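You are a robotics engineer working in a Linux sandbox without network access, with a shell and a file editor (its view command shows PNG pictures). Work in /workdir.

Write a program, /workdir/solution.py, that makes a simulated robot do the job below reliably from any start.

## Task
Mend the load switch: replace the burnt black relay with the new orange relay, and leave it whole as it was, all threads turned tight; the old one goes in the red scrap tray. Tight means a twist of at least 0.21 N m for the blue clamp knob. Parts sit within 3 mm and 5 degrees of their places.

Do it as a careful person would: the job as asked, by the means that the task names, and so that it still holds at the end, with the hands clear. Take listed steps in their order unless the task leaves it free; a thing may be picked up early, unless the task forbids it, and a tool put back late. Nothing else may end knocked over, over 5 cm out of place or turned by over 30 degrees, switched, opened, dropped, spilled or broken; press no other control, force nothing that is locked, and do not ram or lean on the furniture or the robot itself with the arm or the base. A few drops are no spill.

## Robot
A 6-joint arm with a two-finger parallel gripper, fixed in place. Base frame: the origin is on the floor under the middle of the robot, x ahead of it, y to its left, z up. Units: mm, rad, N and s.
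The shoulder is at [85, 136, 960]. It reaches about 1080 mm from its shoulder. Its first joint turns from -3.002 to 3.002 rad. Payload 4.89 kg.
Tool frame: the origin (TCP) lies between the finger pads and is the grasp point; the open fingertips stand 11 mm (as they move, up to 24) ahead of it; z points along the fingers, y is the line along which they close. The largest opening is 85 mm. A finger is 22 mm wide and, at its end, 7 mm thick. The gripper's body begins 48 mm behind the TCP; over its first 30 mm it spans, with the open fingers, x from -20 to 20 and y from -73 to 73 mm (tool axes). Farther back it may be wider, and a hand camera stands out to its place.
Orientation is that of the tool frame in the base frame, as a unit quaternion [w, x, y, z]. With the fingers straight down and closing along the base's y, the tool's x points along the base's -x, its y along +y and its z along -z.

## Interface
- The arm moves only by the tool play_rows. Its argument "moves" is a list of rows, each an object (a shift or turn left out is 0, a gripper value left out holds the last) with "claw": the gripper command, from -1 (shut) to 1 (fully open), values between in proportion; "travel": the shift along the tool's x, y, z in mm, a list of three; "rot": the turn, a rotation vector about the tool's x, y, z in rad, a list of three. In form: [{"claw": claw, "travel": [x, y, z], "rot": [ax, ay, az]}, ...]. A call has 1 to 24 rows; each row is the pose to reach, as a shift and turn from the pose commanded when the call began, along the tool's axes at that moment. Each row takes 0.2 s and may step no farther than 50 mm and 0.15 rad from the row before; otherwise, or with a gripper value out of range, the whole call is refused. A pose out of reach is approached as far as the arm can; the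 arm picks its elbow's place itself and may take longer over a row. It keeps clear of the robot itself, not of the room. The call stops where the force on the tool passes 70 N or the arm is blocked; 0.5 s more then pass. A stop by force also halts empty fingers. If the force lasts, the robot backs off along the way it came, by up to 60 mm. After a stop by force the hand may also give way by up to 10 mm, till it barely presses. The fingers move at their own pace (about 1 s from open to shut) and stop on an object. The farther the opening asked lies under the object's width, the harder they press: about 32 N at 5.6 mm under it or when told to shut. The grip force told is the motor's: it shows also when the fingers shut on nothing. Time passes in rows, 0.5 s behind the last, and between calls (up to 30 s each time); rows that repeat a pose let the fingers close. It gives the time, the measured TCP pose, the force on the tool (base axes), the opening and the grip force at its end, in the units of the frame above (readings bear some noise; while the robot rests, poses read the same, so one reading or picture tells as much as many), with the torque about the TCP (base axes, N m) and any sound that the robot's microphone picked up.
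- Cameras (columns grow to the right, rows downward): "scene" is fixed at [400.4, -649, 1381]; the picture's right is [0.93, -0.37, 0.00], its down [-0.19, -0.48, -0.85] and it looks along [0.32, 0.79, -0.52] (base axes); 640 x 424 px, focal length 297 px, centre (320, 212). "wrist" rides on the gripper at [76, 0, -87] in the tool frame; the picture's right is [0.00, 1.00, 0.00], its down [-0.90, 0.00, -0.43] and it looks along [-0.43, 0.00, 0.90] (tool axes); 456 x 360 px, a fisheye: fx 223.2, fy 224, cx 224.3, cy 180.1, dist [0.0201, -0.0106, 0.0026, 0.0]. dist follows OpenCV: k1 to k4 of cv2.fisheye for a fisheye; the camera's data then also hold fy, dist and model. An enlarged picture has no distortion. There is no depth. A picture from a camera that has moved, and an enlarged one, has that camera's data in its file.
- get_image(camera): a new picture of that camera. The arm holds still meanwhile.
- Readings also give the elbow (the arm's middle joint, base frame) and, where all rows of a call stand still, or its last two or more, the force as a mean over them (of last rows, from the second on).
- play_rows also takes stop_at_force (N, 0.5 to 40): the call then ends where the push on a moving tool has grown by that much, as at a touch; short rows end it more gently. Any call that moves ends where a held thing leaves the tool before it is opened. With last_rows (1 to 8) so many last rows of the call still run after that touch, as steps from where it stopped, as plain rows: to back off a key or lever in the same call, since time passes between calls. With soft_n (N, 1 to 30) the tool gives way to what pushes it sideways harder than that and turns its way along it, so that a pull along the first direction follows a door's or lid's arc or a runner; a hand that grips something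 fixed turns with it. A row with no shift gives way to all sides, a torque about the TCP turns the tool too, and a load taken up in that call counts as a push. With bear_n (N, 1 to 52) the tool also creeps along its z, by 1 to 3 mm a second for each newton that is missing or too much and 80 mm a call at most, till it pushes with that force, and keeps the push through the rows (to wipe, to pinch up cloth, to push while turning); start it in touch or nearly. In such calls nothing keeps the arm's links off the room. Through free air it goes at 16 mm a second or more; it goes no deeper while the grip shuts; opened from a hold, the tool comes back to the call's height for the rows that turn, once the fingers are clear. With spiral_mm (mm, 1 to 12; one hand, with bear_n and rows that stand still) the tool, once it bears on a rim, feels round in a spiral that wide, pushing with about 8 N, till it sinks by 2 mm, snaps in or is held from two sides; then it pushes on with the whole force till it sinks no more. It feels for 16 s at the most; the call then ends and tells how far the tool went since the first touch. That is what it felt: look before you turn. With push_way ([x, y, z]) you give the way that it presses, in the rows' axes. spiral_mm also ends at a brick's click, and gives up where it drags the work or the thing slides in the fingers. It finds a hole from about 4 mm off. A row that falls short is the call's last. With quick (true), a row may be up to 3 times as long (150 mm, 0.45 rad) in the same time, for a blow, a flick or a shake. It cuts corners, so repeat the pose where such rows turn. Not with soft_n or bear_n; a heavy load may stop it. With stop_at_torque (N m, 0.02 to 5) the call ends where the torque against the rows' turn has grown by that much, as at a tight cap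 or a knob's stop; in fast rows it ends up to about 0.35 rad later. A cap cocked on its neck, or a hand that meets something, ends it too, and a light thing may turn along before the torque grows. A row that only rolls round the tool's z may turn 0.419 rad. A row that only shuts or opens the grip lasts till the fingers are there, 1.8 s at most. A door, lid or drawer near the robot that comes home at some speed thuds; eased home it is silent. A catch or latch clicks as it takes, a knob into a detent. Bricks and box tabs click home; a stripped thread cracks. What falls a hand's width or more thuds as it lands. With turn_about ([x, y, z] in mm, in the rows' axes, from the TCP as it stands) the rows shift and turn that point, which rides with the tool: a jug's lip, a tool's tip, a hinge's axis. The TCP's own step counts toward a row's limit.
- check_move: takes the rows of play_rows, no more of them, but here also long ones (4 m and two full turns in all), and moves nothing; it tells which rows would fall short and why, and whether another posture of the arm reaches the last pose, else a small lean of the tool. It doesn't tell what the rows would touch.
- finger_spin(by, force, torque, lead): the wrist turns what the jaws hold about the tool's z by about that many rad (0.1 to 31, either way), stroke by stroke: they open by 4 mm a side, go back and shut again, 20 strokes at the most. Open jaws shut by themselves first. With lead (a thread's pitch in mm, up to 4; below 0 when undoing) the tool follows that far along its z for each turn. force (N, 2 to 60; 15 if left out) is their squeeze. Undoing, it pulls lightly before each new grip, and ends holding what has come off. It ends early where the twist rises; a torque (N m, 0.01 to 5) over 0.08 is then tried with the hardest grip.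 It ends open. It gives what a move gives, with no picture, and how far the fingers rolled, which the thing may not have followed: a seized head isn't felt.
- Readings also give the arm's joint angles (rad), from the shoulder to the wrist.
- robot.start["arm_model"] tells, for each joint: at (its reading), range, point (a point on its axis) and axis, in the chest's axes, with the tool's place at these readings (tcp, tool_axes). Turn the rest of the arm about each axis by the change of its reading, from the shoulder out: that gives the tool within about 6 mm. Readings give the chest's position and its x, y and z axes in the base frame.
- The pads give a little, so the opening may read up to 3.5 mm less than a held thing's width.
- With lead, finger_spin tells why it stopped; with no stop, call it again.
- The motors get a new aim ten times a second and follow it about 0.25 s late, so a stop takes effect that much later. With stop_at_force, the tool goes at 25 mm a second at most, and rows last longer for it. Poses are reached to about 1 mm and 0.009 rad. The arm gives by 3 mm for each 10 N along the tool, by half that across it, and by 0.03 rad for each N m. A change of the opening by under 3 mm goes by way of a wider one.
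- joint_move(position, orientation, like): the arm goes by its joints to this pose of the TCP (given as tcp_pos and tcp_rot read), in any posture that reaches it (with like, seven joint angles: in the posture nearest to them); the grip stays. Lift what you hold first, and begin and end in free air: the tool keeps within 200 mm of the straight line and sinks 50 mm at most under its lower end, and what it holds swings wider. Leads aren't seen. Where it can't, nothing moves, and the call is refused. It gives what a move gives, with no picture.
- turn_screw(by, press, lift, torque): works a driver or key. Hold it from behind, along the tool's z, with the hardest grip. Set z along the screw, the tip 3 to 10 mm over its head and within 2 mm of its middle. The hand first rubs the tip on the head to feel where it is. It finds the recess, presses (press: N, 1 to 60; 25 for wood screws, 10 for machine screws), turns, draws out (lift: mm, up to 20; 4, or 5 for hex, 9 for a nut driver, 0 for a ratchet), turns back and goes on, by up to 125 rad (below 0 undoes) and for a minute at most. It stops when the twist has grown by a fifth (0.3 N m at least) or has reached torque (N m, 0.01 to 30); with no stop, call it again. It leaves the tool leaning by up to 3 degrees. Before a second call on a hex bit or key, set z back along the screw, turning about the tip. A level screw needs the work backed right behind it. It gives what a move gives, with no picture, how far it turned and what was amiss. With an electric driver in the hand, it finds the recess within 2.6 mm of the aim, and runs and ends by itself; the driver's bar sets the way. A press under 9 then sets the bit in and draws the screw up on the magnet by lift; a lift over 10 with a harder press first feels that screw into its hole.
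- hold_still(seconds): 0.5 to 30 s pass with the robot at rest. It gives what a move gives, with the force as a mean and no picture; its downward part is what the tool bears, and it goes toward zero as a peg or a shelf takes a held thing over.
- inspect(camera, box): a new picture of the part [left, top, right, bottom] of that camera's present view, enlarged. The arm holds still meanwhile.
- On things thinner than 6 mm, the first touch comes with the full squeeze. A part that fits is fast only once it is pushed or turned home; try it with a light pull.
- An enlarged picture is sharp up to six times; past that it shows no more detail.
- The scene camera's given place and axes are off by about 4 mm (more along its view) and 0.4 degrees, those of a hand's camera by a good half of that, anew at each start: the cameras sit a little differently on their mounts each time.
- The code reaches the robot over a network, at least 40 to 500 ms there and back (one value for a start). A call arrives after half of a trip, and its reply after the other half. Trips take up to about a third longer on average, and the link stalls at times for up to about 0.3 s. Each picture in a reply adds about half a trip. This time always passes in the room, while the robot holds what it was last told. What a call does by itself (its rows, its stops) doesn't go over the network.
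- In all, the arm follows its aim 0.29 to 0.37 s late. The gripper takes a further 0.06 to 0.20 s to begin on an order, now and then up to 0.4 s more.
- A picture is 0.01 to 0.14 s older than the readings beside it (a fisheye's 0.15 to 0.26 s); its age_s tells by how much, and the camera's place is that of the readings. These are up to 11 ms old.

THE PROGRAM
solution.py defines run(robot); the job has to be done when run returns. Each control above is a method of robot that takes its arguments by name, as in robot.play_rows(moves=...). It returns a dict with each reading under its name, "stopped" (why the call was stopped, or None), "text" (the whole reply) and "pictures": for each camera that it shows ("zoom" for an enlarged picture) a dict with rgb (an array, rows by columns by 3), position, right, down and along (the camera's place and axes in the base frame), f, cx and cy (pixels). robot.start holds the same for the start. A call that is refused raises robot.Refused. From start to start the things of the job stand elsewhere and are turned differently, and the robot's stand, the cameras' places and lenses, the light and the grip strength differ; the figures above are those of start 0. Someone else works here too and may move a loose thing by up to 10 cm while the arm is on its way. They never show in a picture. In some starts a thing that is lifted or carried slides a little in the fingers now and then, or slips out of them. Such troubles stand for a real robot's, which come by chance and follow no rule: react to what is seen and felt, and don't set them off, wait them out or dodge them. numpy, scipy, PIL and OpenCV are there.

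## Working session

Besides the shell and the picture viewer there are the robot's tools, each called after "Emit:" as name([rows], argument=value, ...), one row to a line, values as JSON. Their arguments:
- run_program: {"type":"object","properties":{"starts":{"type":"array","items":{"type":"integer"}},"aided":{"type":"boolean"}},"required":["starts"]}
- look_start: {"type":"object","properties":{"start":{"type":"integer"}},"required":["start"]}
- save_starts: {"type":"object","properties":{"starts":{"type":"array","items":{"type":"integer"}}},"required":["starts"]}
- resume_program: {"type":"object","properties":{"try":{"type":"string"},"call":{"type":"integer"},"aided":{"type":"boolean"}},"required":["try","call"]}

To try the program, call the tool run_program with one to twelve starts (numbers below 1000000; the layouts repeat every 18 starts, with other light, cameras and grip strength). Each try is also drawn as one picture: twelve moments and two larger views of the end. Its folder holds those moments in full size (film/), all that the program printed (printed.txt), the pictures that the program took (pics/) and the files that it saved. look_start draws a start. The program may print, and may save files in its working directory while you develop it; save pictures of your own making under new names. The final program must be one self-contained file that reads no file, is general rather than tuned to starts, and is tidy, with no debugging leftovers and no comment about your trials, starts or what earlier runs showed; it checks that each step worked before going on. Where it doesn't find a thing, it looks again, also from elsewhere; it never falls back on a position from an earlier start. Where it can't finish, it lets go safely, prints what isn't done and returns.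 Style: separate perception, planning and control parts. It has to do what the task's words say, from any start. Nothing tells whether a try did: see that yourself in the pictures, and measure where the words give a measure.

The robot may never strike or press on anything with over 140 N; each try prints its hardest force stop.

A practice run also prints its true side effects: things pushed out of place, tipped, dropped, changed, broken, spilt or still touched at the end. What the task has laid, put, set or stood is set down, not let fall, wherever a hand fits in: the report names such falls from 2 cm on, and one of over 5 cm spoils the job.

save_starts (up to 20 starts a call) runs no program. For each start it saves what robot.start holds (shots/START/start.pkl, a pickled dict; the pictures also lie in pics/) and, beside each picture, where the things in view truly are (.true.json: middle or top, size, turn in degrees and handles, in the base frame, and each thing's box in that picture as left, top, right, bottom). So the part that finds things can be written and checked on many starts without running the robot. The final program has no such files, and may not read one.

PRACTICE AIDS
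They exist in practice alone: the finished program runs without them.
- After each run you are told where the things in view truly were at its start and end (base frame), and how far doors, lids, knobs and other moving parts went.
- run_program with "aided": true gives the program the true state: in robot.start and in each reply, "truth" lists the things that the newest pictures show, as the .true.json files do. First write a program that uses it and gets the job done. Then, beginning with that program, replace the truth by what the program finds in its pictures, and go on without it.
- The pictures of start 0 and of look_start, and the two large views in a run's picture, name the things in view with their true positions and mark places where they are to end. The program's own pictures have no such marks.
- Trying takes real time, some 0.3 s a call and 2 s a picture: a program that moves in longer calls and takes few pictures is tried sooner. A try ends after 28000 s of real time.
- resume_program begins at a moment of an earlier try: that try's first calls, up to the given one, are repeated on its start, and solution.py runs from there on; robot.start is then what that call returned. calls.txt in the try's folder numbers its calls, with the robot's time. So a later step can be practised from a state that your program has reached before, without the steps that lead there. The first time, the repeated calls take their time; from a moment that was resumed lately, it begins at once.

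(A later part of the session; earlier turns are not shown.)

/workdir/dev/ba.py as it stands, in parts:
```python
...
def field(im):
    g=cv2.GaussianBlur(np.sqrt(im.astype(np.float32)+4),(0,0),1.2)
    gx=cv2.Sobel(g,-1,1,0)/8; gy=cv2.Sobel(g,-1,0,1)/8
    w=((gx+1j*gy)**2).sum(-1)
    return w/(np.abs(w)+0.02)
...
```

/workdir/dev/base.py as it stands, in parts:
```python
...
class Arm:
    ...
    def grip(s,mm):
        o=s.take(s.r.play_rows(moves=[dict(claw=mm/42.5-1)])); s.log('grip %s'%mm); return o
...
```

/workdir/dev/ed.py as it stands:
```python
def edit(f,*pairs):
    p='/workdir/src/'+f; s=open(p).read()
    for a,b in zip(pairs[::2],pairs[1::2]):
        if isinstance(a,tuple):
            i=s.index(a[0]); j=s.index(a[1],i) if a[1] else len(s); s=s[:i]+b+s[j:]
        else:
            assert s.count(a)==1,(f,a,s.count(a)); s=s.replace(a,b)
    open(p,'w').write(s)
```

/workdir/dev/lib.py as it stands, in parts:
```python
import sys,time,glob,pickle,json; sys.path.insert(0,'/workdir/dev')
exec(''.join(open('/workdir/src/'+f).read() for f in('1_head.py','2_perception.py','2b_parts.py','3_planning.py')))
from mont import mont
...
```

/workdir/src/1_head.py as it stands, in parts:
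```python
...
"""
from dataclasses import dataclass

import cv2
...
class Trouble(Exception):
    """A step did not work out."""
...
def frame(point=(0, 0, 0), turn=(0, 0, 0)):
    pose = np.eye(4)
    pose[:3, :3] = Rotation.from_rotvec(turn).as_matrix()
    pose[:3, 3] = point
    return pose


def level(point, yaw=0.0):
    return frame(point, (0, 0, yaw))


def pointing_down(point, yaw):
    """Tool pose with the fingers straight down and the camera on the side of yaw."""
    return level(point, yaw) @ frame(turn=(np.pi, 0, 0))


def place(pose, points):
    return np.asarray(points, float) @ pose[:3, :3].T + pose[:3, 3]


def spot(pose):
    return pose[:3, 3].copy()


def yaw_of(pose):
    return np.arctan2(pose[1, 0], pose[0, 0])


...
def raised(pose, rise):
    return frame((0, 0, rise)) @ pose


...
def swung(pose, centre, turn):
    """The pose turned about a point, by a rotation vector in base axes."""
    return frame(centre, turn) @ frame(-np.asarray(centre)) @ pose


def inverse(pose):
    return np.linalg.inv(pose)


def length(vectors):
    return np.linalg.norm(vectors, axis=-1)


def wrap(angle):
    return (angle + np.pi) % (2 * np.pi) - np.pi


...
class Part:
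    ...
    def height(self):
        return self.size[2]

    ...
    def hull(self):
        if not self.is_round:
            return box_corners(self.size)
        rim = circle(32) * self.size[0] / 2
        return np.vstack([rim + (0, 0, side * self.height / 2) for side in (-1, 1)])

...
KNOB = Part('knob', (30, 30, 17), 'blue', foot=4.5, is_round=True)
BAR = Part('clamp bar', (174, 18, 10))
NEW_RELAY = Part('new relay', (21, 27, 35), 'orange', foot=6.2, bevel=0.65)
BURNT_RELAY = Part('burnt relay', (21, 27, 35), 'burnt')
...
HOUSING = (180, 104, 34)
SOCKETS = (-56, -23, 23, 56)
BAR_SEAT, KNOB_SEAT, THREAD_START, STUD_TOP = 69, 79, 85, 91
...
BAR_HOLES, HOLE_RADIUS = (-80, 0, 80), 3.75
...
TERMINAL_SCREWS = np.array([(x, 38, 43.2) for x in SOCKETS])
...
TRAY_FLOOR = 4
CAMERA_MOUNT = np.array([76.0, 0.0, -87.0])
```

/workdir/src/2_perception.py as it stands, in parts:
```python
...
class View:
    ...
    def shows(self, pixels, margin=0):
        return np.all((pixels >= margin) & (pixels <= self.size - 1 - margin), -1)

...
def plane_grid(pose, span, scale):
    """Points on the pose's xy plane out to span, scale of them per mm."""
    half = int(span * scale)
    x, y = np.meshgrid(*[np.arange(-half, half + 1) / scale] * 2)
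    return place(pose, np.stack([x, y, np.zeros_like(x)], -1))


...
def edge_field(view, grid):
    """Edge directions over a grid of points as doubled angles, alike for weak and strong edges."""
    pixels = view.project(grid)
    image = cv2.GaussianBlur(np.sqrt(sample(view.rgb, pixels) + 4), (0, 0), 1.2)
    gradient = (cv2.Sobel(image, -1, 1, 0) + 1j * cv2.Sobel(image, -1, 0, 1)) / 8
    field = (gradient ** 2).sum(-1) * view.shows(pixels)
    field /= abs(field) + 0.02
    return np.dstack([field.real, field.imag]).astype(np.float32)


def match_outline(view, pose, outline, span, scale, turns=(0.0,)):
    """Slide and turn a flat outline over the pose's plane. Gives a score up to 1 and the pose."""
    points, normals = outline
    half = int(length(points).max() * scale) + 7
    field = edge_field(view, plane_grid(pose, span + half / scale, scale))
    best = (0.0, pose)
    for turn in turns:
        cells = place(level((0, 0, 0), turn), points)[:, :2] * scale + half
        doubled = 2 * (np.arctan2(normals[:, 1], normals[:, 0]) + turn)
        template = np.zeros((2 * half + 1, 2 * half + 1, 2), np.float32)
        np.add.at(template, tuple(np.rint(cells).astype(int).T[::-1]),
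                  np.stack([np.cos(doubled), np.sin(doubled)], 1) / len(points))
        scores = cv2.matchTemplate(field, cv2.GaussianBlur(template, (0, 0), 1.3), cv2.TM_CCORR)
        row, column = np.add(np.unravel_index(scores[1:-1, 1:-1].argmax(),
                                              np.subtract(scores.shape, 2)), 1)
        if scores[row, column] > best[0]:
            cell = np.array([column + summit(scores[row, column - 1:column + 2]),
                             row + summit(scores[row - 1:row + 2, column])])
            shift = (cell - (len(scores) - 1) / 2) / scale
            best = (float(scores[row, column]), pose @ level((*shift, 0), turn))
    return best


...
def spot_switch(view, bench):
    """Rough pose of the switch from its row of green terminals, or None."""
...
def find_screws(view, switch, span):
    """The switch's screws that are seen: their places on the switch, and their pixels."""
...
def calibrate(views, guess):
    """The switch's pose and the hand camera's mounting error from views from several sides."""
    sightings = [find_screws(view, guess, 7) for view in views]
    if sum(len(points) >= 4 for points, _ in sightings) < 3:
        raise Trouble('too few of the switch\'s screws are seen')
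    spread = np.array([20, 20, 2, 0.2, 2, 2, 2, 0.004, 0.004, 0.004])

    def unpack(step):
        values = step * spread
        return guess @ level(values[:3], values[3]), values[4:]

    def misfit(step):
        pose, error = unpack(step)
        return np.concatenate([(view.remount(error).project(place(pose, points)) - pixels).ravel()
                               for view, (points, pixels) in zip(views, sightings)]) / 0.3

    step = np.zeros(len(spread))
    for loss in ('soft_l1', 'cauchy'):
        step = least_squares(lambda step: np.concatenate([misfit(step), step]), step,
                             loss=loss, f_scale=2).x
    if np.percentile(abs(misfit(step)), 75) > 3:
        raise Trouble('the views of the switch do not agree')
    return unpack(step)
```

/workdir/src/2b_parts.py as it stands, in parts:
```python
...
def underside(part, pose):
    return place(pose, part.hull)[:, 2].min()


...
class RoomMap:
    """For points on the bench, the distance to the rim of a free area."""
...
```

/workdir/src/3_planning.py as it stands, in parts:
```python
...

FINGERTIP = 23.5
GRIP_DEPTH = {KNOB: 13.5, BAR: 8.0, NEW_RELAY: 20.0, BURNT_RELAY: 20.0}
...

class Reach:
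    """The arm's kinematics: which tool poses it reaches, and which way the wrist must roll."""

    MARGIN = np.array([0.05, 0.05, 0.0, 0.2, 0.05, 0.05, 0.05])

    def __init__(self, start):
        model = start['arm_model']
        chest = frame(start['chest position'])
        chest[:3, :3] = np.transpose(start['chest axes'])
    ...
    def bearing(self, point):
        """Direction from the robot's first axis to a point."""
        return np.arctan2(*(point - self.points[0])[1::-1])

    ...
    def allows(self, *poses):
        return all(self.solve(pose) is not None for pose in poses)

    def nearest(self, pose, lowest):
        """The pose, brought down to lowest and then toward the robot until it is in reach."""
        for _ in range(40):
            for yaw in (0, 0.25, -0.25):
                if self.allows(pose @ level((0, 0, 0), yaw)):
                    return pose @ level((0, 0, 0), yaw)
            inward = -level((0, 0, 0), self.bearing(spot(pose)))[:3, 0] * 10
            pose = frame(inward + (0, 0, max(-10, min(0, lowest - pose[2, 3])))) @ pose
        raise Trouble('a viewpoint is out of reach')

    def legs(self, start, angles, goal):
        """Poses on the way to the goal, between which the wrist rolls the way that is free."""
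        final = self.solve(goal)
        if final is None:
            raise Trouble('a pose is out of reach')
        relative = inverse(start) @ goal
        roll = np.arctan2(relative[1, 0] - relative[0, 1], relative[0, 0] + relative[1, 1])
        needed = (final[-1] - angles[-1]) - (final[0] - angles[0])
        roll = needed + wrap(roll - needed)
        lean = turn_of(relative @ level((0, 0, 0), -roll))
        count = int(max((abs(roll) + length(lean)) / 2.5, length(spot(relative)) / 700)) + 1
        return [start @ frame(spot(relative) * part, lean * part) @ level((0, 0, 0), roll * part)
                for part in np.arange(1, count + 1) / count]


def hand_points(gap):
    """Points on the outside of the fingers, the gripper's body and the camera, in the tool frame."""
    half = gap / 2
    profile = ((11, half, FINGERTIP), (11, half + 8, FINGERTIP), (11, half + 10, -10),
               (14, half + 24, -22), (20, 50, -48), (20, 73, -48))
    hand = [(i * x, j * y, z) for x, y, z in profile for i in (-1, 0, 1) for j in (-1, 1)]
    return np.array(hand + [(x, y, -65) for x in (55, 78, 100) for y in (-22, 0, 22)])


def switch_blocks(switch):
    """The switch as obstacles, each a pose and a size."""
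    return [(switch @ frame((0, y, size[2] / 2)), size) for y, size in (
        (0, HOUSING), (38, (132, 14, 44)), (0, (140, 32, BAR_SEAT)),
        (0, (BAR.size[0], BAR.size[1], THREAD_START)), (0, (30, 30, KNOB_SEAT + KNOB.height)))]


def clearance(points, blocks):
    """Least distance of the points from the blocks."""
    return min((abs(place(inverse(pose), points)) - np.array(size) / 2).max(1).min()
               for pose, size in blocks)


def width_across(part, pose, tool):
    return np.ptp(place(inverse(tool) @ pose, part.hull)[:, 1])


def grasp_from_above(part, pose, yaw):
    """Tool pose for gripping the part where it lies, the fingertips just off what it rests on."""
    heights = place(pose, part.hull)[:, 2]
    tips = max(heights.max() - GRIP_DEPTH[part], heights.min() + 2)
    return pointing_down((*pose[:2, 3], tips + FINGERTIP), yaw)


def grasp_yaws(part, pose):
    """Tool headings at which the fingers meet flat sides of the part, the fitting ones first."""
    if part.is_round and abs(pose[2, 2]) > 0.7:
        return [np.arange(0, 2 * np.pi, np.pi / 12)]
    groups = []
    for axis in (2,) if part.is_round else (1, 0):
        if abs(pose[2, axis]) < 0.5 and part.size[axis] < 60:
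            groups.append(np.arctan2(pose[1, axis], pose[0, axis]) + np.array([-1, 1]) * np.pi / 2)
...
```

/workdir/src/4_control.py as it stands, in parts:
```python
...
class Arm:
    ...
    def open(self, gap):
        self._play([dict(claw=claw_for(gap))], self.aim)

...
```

View /workdir/pics/m.png

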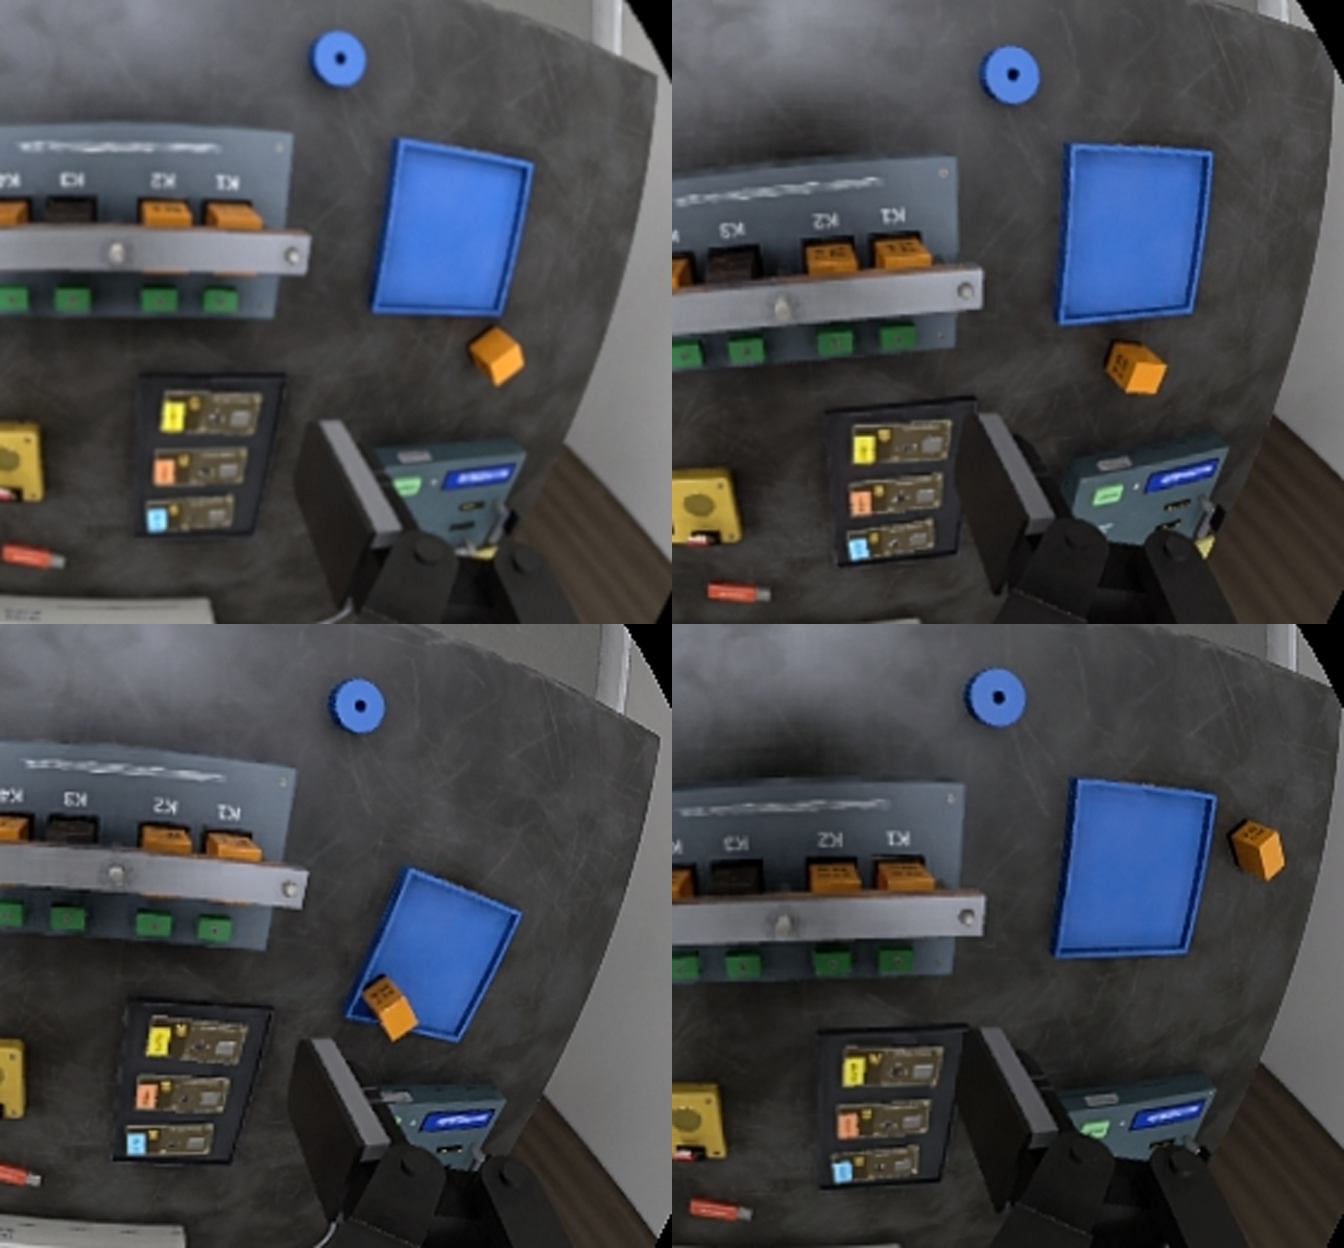

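```bash
cd /workdir && cp -r src src_v1
cat > /tmp/e.py <<'EOF'
exec(open('/workdir/dev/ed.py').read())
edit('1_head.py',
"from dataclasses import dataclass\n","from dataclasses import dataclass, field\n",
"""CAMERA_MOUNT = np.array([76.0, 0.0, -87.0])

""",'''CAMERA_MOUNT = np.array([76.0, 0.0, -87.0])


@dataclass
class Switch:
    """Where the switch is, which socket is to be mended and which parts are on."""
    pose: np.ndarray
    socket: float = None
    mounted: set = field(default_factory=lambda: {KNOB, BAR, BURNT_RELAY})

    @property
    def bench(self):
        return self.pose[2, 3]

    def point(self, x=0.0, y=0.0, z=0.0):
        return place(self.pose, (x, y, z))

    def seat(self, part, lift=0.0):
        """The part's pose on the switch, or that much above it."""
        x, z = {KNOB: (0, KNOB_SEAT), BAR: (0, BAR_SEAT)}.get(part, (self.socket, HOUSING[2]))
        return self.pose @ frame((x, 0, z + lift + part.height / 2))

    def relays(self):
        """The poses of the relays in their sockets."""
        filled = self.mounted & {BURNT_RELAY, NEW_RELAY}
        return [self.pose @ frame((x, 0, HOUSING[2] + NEW_RELAY.height / 2))
                for x in SOCKETS if filled or x != self.socket]

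    def blocks(self):
        """The switch as boxes, each a pose and a size."""
        frame_parts = [(0, 0, HOUSING), (0, 0, (7, 7, STUD_TOP))]
        frame_parts += [(x, 0, (7, 7, THREAD_START)) for x in BAR_HOLES[::2]]
        frame_parts += [(x, y, (16, 13, z)) for x, y, z in TERMINAL_SCREWS]
        return ([(self.pose @ frame((x, y, size[2] / 2)), size) for x, y, size in frame_parts]
                + [(pose, NEW_RELAY.size) for pose in self.relays()]
                + [(self.seat(part), part.size) for part in self.mounted & {KNOB, BAR}])

''')
edit('3_planning.py',
("FINGERTIP = 23.5","class Reach"),'''FINGERTIP, FINGER_WIDTH = 23.5, 22.0
PAD_REACH = 10.0
FINGER_ROOM = 9.0
LEAST_LEAN, MOST_LEAN = -0.61, 0.96


''',
("    def nearest(self","    def legs("),'''    def leanings(self, pose):
        """The pose, and then with the fingers leaning outward more and more to gain reach."""
        axis = level((0, 0, 0), self.bearing(spot(pose)))[:3, 1]
        return [swung(pose, spot(pose), -axis * lean) for lean in np.arange(0, 0.61, 0.05)]

    def viewpoint(self, pose):
        """A pose in reach from which the camera sees much the same."""
        inward = -level((0, 0, 0), self.bearing(spot(pose)))[:3, 0]
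        for distance in range(0, 400, 20):
            for leaned in self.leanings(frame(inward * distance) @ pose)[:7]:
                for roll in (0, 0.25, -0.25):
                    if self.allows(leaned @ level((0, 0, 0), roll)):
                        return leaned @ level((0, 0, 0), roll)
        raise Trouble('a viewpoint is out of reach')

    def hover(self, pose, load, height):
        """A pose in reach over this one, with the load's points no lower than the height."""
        for leaned in self.leanings(pose):
            lifted = raised(leaned, max(0, height - place(leaned, load)[:, 2].min()))
            if self.allows(lifted):
                return lifted
        raise Trouble('a way over the switch is out of reach')

''',
("def hand_points(gap)",None),'''def hand_points(gap):
    """Points on the fingers, the gripper's body and the camera, in the tool frame."""
    half, edge = gap / 2, FINGER_WIDTH / 2
    profile = [(edge, half + y, z) for y in (0, 4, 8) for z in np.linspace(FINGERTIP, -8, 5)]
    profile += [(14, half + 24, -22), (20, 25, -48), (20, 50, -48), (20, 73, -48), (20, 73, -78),
                (40, 20, -110), (45, 20, -170)]
    hand = [(i * x, j * y, z) for x, y, z in profile for i in np.linspace(-1, 1, 5) for j in (-1, 1)]
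    return np.array(hand + [(x, y, z) for x in (55, 78, 100) for y in (-22, 0, 22)
                            for z in (-65, -95)])


def clearance(points, blocks):
    """Least distance of the points from the blocks."""
    return min((abs(place(inverse(pose), points)) - np.array(size) / 2).max(1).min()
               for pose, size in blocks)


def width_across(part, pose, tool):
    return np.ptp(place(inverse(tool) @ pose, part.hull)[:, 1])


def grasp(part, pose, yaw, lean=0.0, to_turn=False):
    """Tool pose for gripping the part where it lies, the fingertips just off what it rests on.

    A positive lean lifts the camera's side. If the part is to be given a quarter turn, the
    fingertips also keep clear of the face that it will then rest on."""
    def offset(direction, lean, least):
        tips = PAD_REACH * np.cos(lean) + FINGER_WIDTH / 2 * abs(np.sin(lean))
        return direction * max(least, tips + 2 - (part.hull @ pose[:3, :3].T @ direction).max())

    point = spot(pose) + offset(np.array([0, 0, 1]), lean, 2 if to_turn else 6)
    if to_turn:
        point += offset(-np.sign(lean) * level(point, yaw)[:3, 0], np.pi / 2 - abs(lean), 2)
    return pointing_down(point, yaw) @ frame(turn=(0, lean, 0)) @ frame((0, 0, PAD_REACH - FINGERTIP))


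def grasp_options(part, pose):
    """Ways to grip the part on flat sides, each a cost in further handling and a tool pose."""
    up = pose[:3, 2]
    if part.is_round and abs(up[2]) > 0.7:
        headings = [(0, yaw) for yaw in np.arange(0, 2 * np.pi, np.pi / 12)]
    elif part.is_round:
        headings = [(5 * (i % 2 == 1), np.arctan2(up[1], up[0]) + i * np.pi / 2) for i in range(4)]
    else:
        headings = [(cost, np.arctan2(pose[1, axis], pose[0, axis]) + side * np.pi / 2)
                    for axis, cost in ((1, 0), (0, 5), (2, 10)) for side in (-1, 1)
                    if abs(pose[2, axis]) < 0.5 and part.size[axis] < 60]
    toppled = part in (KNOB, NEW_RELAY) and up[2] < 0.7
    shifts = (0, 15, -15, 30, -30, 50, -50) if part is BAR else (0, 5, -5)
    for cost, yaw in headings:
        for lean in (0, 0.2, -0.2, 0.35, -0.35, 0.5, -0.5):
            for shift in shifts:
                yield (cost + 10 * toppled + 5 * bool(lean) + 5 * abs(lean) + 2 * bool(shift),
                       grasp(part, frame(level((0, 0, 0), yaw)[:3, 0] * shift) @ pose, yaw, lean))
        for lean in (LEAST_LEAN, MOST_LEAN) * toppled:
            if up[2] < -0.7 or -np.sign(lean) * up[:2] @ (np.cos(yaw), np.sin(yaw)) > 0.7:
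                yield cost, grasp(part, pose, yaw, lean, to_turn=True)


def plan_grasp(part, pose, reach, blocks, liked_yaw):
    """The handiest grasp that is in reach and keeps the hand off the obstacles."""
    options = []
    for cost, tool in grasp_options(part, pose):
        hand = place(tool, hand_points(width_across(part, pose, tool) + FINGER_ROOM))
        room = min(clearance(hand + (0, 0, rise), blocks) for rise in (0, 12))
        if room > 0:
            options.append((cost + abs(wrap(yaw_of(tool) - liked_yaw)) + 20 / (room + 1), tool))
    for _, tool in sorted(options, key=lambda option: option[0]):
        if reach.allows(raised(tool, 35), tool):
            return tool
    raise Trouble(f'the fingers cannot get at the {part.name}')


def is_fit_to_mount(part, grip):
    """Whether the part hangs upright in the fingers, and they close across the switch's bar."""
    up = abs(grip[2, 2]) if part is BAR else -grip[2, 2]
    return up > 0.99 and abs(grip[0, 3]) < 9 and (part.is_round or abs(grip[1, 1]) > 0.9)


def resting_pose(part, grip, yaw):
    """The held part resting on the origin, as nearly upright as the hand can put it."""
    x, y, z = grip[:3, 2]
    leans = wrap(np.arctan2(x, -z) + np.array([0, 1, -1, 2]) * np.pi / 2) * (abs(y) < 0.7)
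    lean = leans[(leans > LEAST_LEAN - 0.15) & (leans < MOST_LEAN + 0.15)][0]
    pose = pointing_down((0, 0, 0), yaw) @ frame(turn=(0, lean, 0)) @ grip
    pose[:3, 3] -= (*pose[:2, 3], underside(part, pose))
    return pose


def plan_parking(part, grip, room, blocks, reach, yaw, liked):
    """A pose on the bare bench for the held part, near the liked point, with room for the hand."""
    points = place(room.pose, [(x, y, 0) for x in range(-240, 241, 8) for y in range(-160, 41, 4)])
    spine = np.linspace(-1, 1, 15)[:, None] * (BAR.size[0] / 2 - 9, 0, 0) * (part is BAR)
    spare = np.min([room(points + shift) for shift in place(level((0, 0, 0), yaw), spine)], 0)
    spare -= part.size[1] / 2
    cost = length((points - liked)[:, :2]) - 8 * np.minimum(spare, 32)
    body = np.vstack([spine + corner for corner in part.hull.clip(-18, 18)])
    hand = place(inverse(grip), hand_points(part.size[1] + 2 * FINGER_ROOM))
    for index in [i for i in np.argsort(cost) if spare[i] > 10][:600]:
        for heading in (yaw, yaw + np.pi):
            pose = frame(points[index]) @ resting_pose(part, grip, heading)
            tool = pose @ inverse(grip)
            if (clearance(place(pose, body), blocks) > 18 and clearance(place(pose, hand), blocks) > 8
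                    and reach.allows(raised(tool, 50), tool)):
                return pose
    raise Trouble(f'there is no free place for the {part.name}')


def plan_scrapping(tray, grip, reach, yaw):
    """A pose for the held burnt relay well inside the tray and in reach."""
    points = plane_grid(tray.pose, RoomMap.SPAN, 0.2).reshape(-1, 3)
    room = tray(points)
    for heading in (yaw, reach.bearing(points[room.argmax()]) + np.pi - 0.5):
        rest = resting_pose(BURNT_RELAY, grip, heading)
        for index in [i for i in np.argsort(-room) if room[i] > 28]:
            tool = frame(points[index]) @ rest @ inverse(grip)
            if reach.allows(raised(tool, 50), tool):
                return tool @ grip
    raise Trouble('the scrap tray is out of reach')


def tool_for(part, target, grip, liked_yaw):
    """Tool pose that brings the held part to its seat, using the knob's and the bar's symmetry."""
    off = wrap(liked_yaw - yaw_of(target @ inverse(grip)))
    turn = {KNOB: off, BAR: np.pi * round(off / np.pi)}.get(part, 0)
    return target @ level((0, 0, 0), turn) @ inverse(grip)


''')
edit('2_perception.py',
"""    sightings = [find_screws(view, guess, 7) for view in views]
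""","""    rough = [spot_switch(view, guess[2, 3]) for view in views]
    sightings = [find_screws(view, guess if pose is None else pose, 7)
                 for view, pose in zip(views, rough)]
""",
("    field = (gradient","def match_outline"),'''    doubled = (gradient ** 2).sum(-1) * view.shows(pixels)
    doubled /= abs(doubled) + 0.02
    return np.dstack([doubled.real, doubled.imag]).astype(np.float32)


''',
"    field = edge_field(","    edges = edge_field(",
"cv2.matchTemplate(field,","cv2.matchTemplate(edges,")
EOF
python3 /tmp/e.py; sed -n '/== scrap/,/== fit_knob/p' runs/016_start11/log.txt | cut -c1-250
```

```text
== scrap_burnt_relay
   151.5 rise>move n6 [ -1.3 -99.8 127.6] y-45 e [-0.1  0.9 -0.1] F [-0.4  0.3  0.2] M-0.01 g 29.4   
   153.3 fly>move n5 [ 20.8  -0.5 127. ] y-45 e [0.8 0.5 0.5] F [0.5 0.  0.4] M-0.03 g 60.5   
v012_watch_switch []
    fit_switch [561.5 590.3 800.6] y-44.9 t0.0
   155.1 close_on>move n4 [ 23.6  -0.6 100.6] y-45 e [ 0.6  0.6 -0.1] F [ 0.1  0.3 -0.1] M-0.01 g 40.4   
   157.8 close_on>feel n10 [23.8 -0.2 72.9] y-45 e [ 0.8  0.2 -0.4] F [-0.2 -0.3  0.2] M0.02 g 40.4   
   159.5 close_on>shut n2 [23.8  0.2 73.3] y-45 e [ 0.8 -0.2 -0.8] F [1.9 1.1 1.2] M-0.02 g 27.2 pop  
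   162.0 scrap_burnt_relay>feel n8 [23.5  0.  87. ] y-45 e [ 0.5 -0.   0.5] F [ 0.3  0.8 -1.3] M-0.01 g 27.2   
   163.4 rise>move n3 [ 23.4   0.  142.9] y-45 e [ 0.4 -0.   0.5] F [ 0.  -0.1 -0.6] M0.02 g 27.2   
   165.3 fly>move n6 [130.5 -30.3 142.7] y-45 e [0.5 0.3 0.7] F [-0.6 -0.2 -1.2] M-0.02 g 27.2   
v013_scrap_burnt_relay []
   167.5 fly>move n6 [231.2   1.6 142.9] y-45 e [0.4 0.3 0.5] F [0.4 0.6 0.5] M0.02 g 27.2   
   168.8 set_down>move n3 [230.4   2.2  87.9] y-45 e [-0.4 -0.3  0.4] F [-0.1 -0.8 -0.6] M0.03 g 27.2   
   171.1 set_down>feel n8 [230.8   1.6  50.6] y-45 e [-0.   0.3  0.7] F [ 0.3  0.2 -1.2] M-0.02 g 27.2   
   173.3 set_down>feel n11 [230.8   1.6  43.3] y-45 e [-0.1  0.3 -8. ] F [-0.5  0.2  0.2] M0.01 g 27.2  stopped in row 7: TOUCH 
   174.4 let_go>open n1 [230.8   1.6  43.2] y-45 e [0.  0.  0.1] F [0.6 0.2 0.2] M0.03 g 38.8   
== fit_new_relay
   176.1 rise>move n5 [230.8   1.9 127.4] y-45 e [ 0.  -0.3  0.1] F [ 0.1 -0.2 -0.3] M0.01 g 38.8   
   180.1 fly>move n16 [-123.7  -47.1  128.7] y-156 e [-0.6  0.  -1.2] F [0.6 0.8 0.4] M-0.01 g 59.6   
v014_look_at [('orange ', [440.0, 646.0, 817.0], 26.0, 0)]
    fit_resting [439.7 645.8 817.9] y26.0 t0.0
   182.2 close_on>move n5 [-124.6  -46.2   67.6] y-154 e [-0.6 -0.8 -1.3] F [-1.2  0.   0.4] M0.01 g 40.8   
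   183.5 close_on>settle n3 [-125.7  -46.2   66.7] y-154 e [-0.3  0.3 -0.4] F [ 0.3 -0.1  0.3] M0.00 g 40.8   
   184.8 close_on>settle n3 [-125.7  -46.4   65.5] y-154 e [-0.1  0.2  0.8] F [-0.6  0.1  0.7] M0.00 g 40.8   
   187.6 close_on>feel n10 [-125.6  -46.4   38.1] y-154 e [-0.1  0.1  0.2] F [-0.3  0.8 -0.2] M-0.02 g 40.8   
   189.3 close_on>shut n2 [-125.7  -46.5   38.3] y-154 e [-0.   0.2  0. ] F [-0.6  0.6 -0.4] M0.02 g 26.8   
   191.2 rise>move n6 [-125.8  -46.5  142.1] y-154 e [0.  0.3 0.5] F [ 0.  -0.8 -0.1] M0.01 g 26.8   
   195.2 fly>move n16 [ 23.    0.5 141.5] y-45 e [-0.  -0.5  1.1] F [ 0.1 -0.3  0.1] M0.03 g 26.8   
v015_watch_switch []
    fit_switch [561.4 590.  800.6] y-44.9 t0.0
v016_gauge [('orange ', [577.0, 575.0, 921.0], 135.0, 1)]
    fit_held ('[-0.1  0.  21. ] y179.6 t0.5', '->', '[-0.7  0.6 21. ] y179.9 t0.6', 'world', '[576.5 574.5 921.1] y134.8 t0.8')
   197.7 insert>move n4 [22.6  0.7 92.4] y-45 e [-0.9  0.   1.1] F [-0.3  0.1 -0.2] M0.01 g 26.8   
   199.2 insert>feel n4 [23.   0.5 81.7] y-45 e [-0.5  0.2  0.8] F [ 0.9 -0.2 -1.2] M0.01 g 26.8   
   200.6 insert>settle n3 [23.   0.5 81.8] y-45 e [-0.5  0.2  0.7] F [ 0.1  0.4 -0.1] M0.00 g 26.8   
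   201.9 insert>settle n3 [23.2  1.3 82.5] y-45 e [-0.2 -0.6 -0. ] F [ 0.   0.5 -1.4] M0.00 g 26.8   
   204.9 insert>feel n12 [23.   0.7 72.5] y-45 e [-0.5 -0.  -4. ] F [-0.9 -0.6 -1. ] M0.00 g 26.8 snap stopped in row 12: TOUCH 
   206.8 insert>bear n6 [23.   0.7 72.5] y-45 e [ 0. -0. -0.] F [-6.  -1.4 18.8] M-0.03 g 26.8   ['mean force: [-5.45, -1.0, 15.21]', "joints allow a turn about the tool's z of: [4.712, -1.222]"]
   208.8 let_go>open n1 [23.   0.7 72.5] y-45 e [-0.  0. -0.] F [-0.2  0.3  0.2] M0.02 g 39.1   
== fit_bar
   210.1 rise>move n3 [ 23.2   0.7 116.9] y-45 e [ 0.2  0.  10.6] F [-0.8  0.5 -0.4] M0.02 g 39.1   
   211.7 rise>move n4 [ 23.    0.9 127.9] y-45 e [ 0.  -0.1 -0.4] F [ 0.1 -0.1 -0.3] M-0.02 g 39.1   
   213.4 fly>move n5 [ -0.3 -99.5 128.5] y-45 e [ 0.7  0.2 -1. ] F [-0.5 -0.3 -0.6] M0.01 g 59.4   
v017_look_at [('clamp b', [491.0, 521.0, 805.0], -45.0, 0)]
    find_bar [490.4 520.4 805.6] y-45.2 t0.3
   215.6 close_on>move n6 [ -0.3 -99.5  42.1] y-45 e [ 0.7  0.  -0.2] F [0.1 1.  0. ] M0.02 g 31.7   
   217.5 close_on>feel n6 [ -0.4 -99.6  26.5] y-45 e [ 0.7  0.1 -0.6] F [-0.5  0.1  0. ] M0.01 g 31.7   
   219.1 close_on>shut n2 [ -0.3 -99.6  26.7] y-45 e [ 0.7  0.2 -0.8] F [ 0.1  0.6 -1. ] M0.02 g 18.0   
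   221.0 rise>move n6 [ -0.4 -99.7 132.2] y-45 e [ 0.7  0.3 -0.9] F [-0.4 -1.1 -0.8] M0.02 g 18.0   
   222.8 fly>move n5 [ -0.2  -1.4 131.1] y-45 e [-0.2  1.4  0.2] F [ 0.4  0.5 -0.4] M-0.02 g 18.0   
v018_watch_switch []
    fit_switch [561.1 589.9 800.6] y-44.9 t0.0
v019_gauge [('clamp b', [560.0, 589.0, 909.0], -45.0, 0), ('load sw', [562.0, 591.0, 845.0], -45.0, 0)]
    fit_held ('[-0.7  0.  21.7] y0.4 t0.4', '->', '[-0.5  0.6 21.6] y0.2 t0.7', 'world', '[559.3 589.1 910.2] y-45.0 t0.4')
   224.2 insert>move n1 [  1.3  -0.2 131.9] y-45 e [ 0.6  0.8 -0.3] F [ 0.8 -0.2 -1. ] M0.04 g 18.0   
   225.8 insert>feel n4 [  0.9   1.  121.6] y-45 e [ 0.1 -0.5 -1. ] F [ 0.7  0.2 -1.1] M0.06 g 18.0   
   231.5 insert>feel n24 [ 1.3  1.  96.1] y-45 e [ 0.5 -0.4 -3.4] F [ 0.4 -0.1 -0.2] M0.00 g 18.0  stopped in row 24: TOUCH 
   232.8 let_go>open n1 [ 1.3  1.  96.2] y-45 e [-0.   0.  -0.1] F [-0.1  0.   0.4] M0.02 g 29.8   
== fit_knob
```

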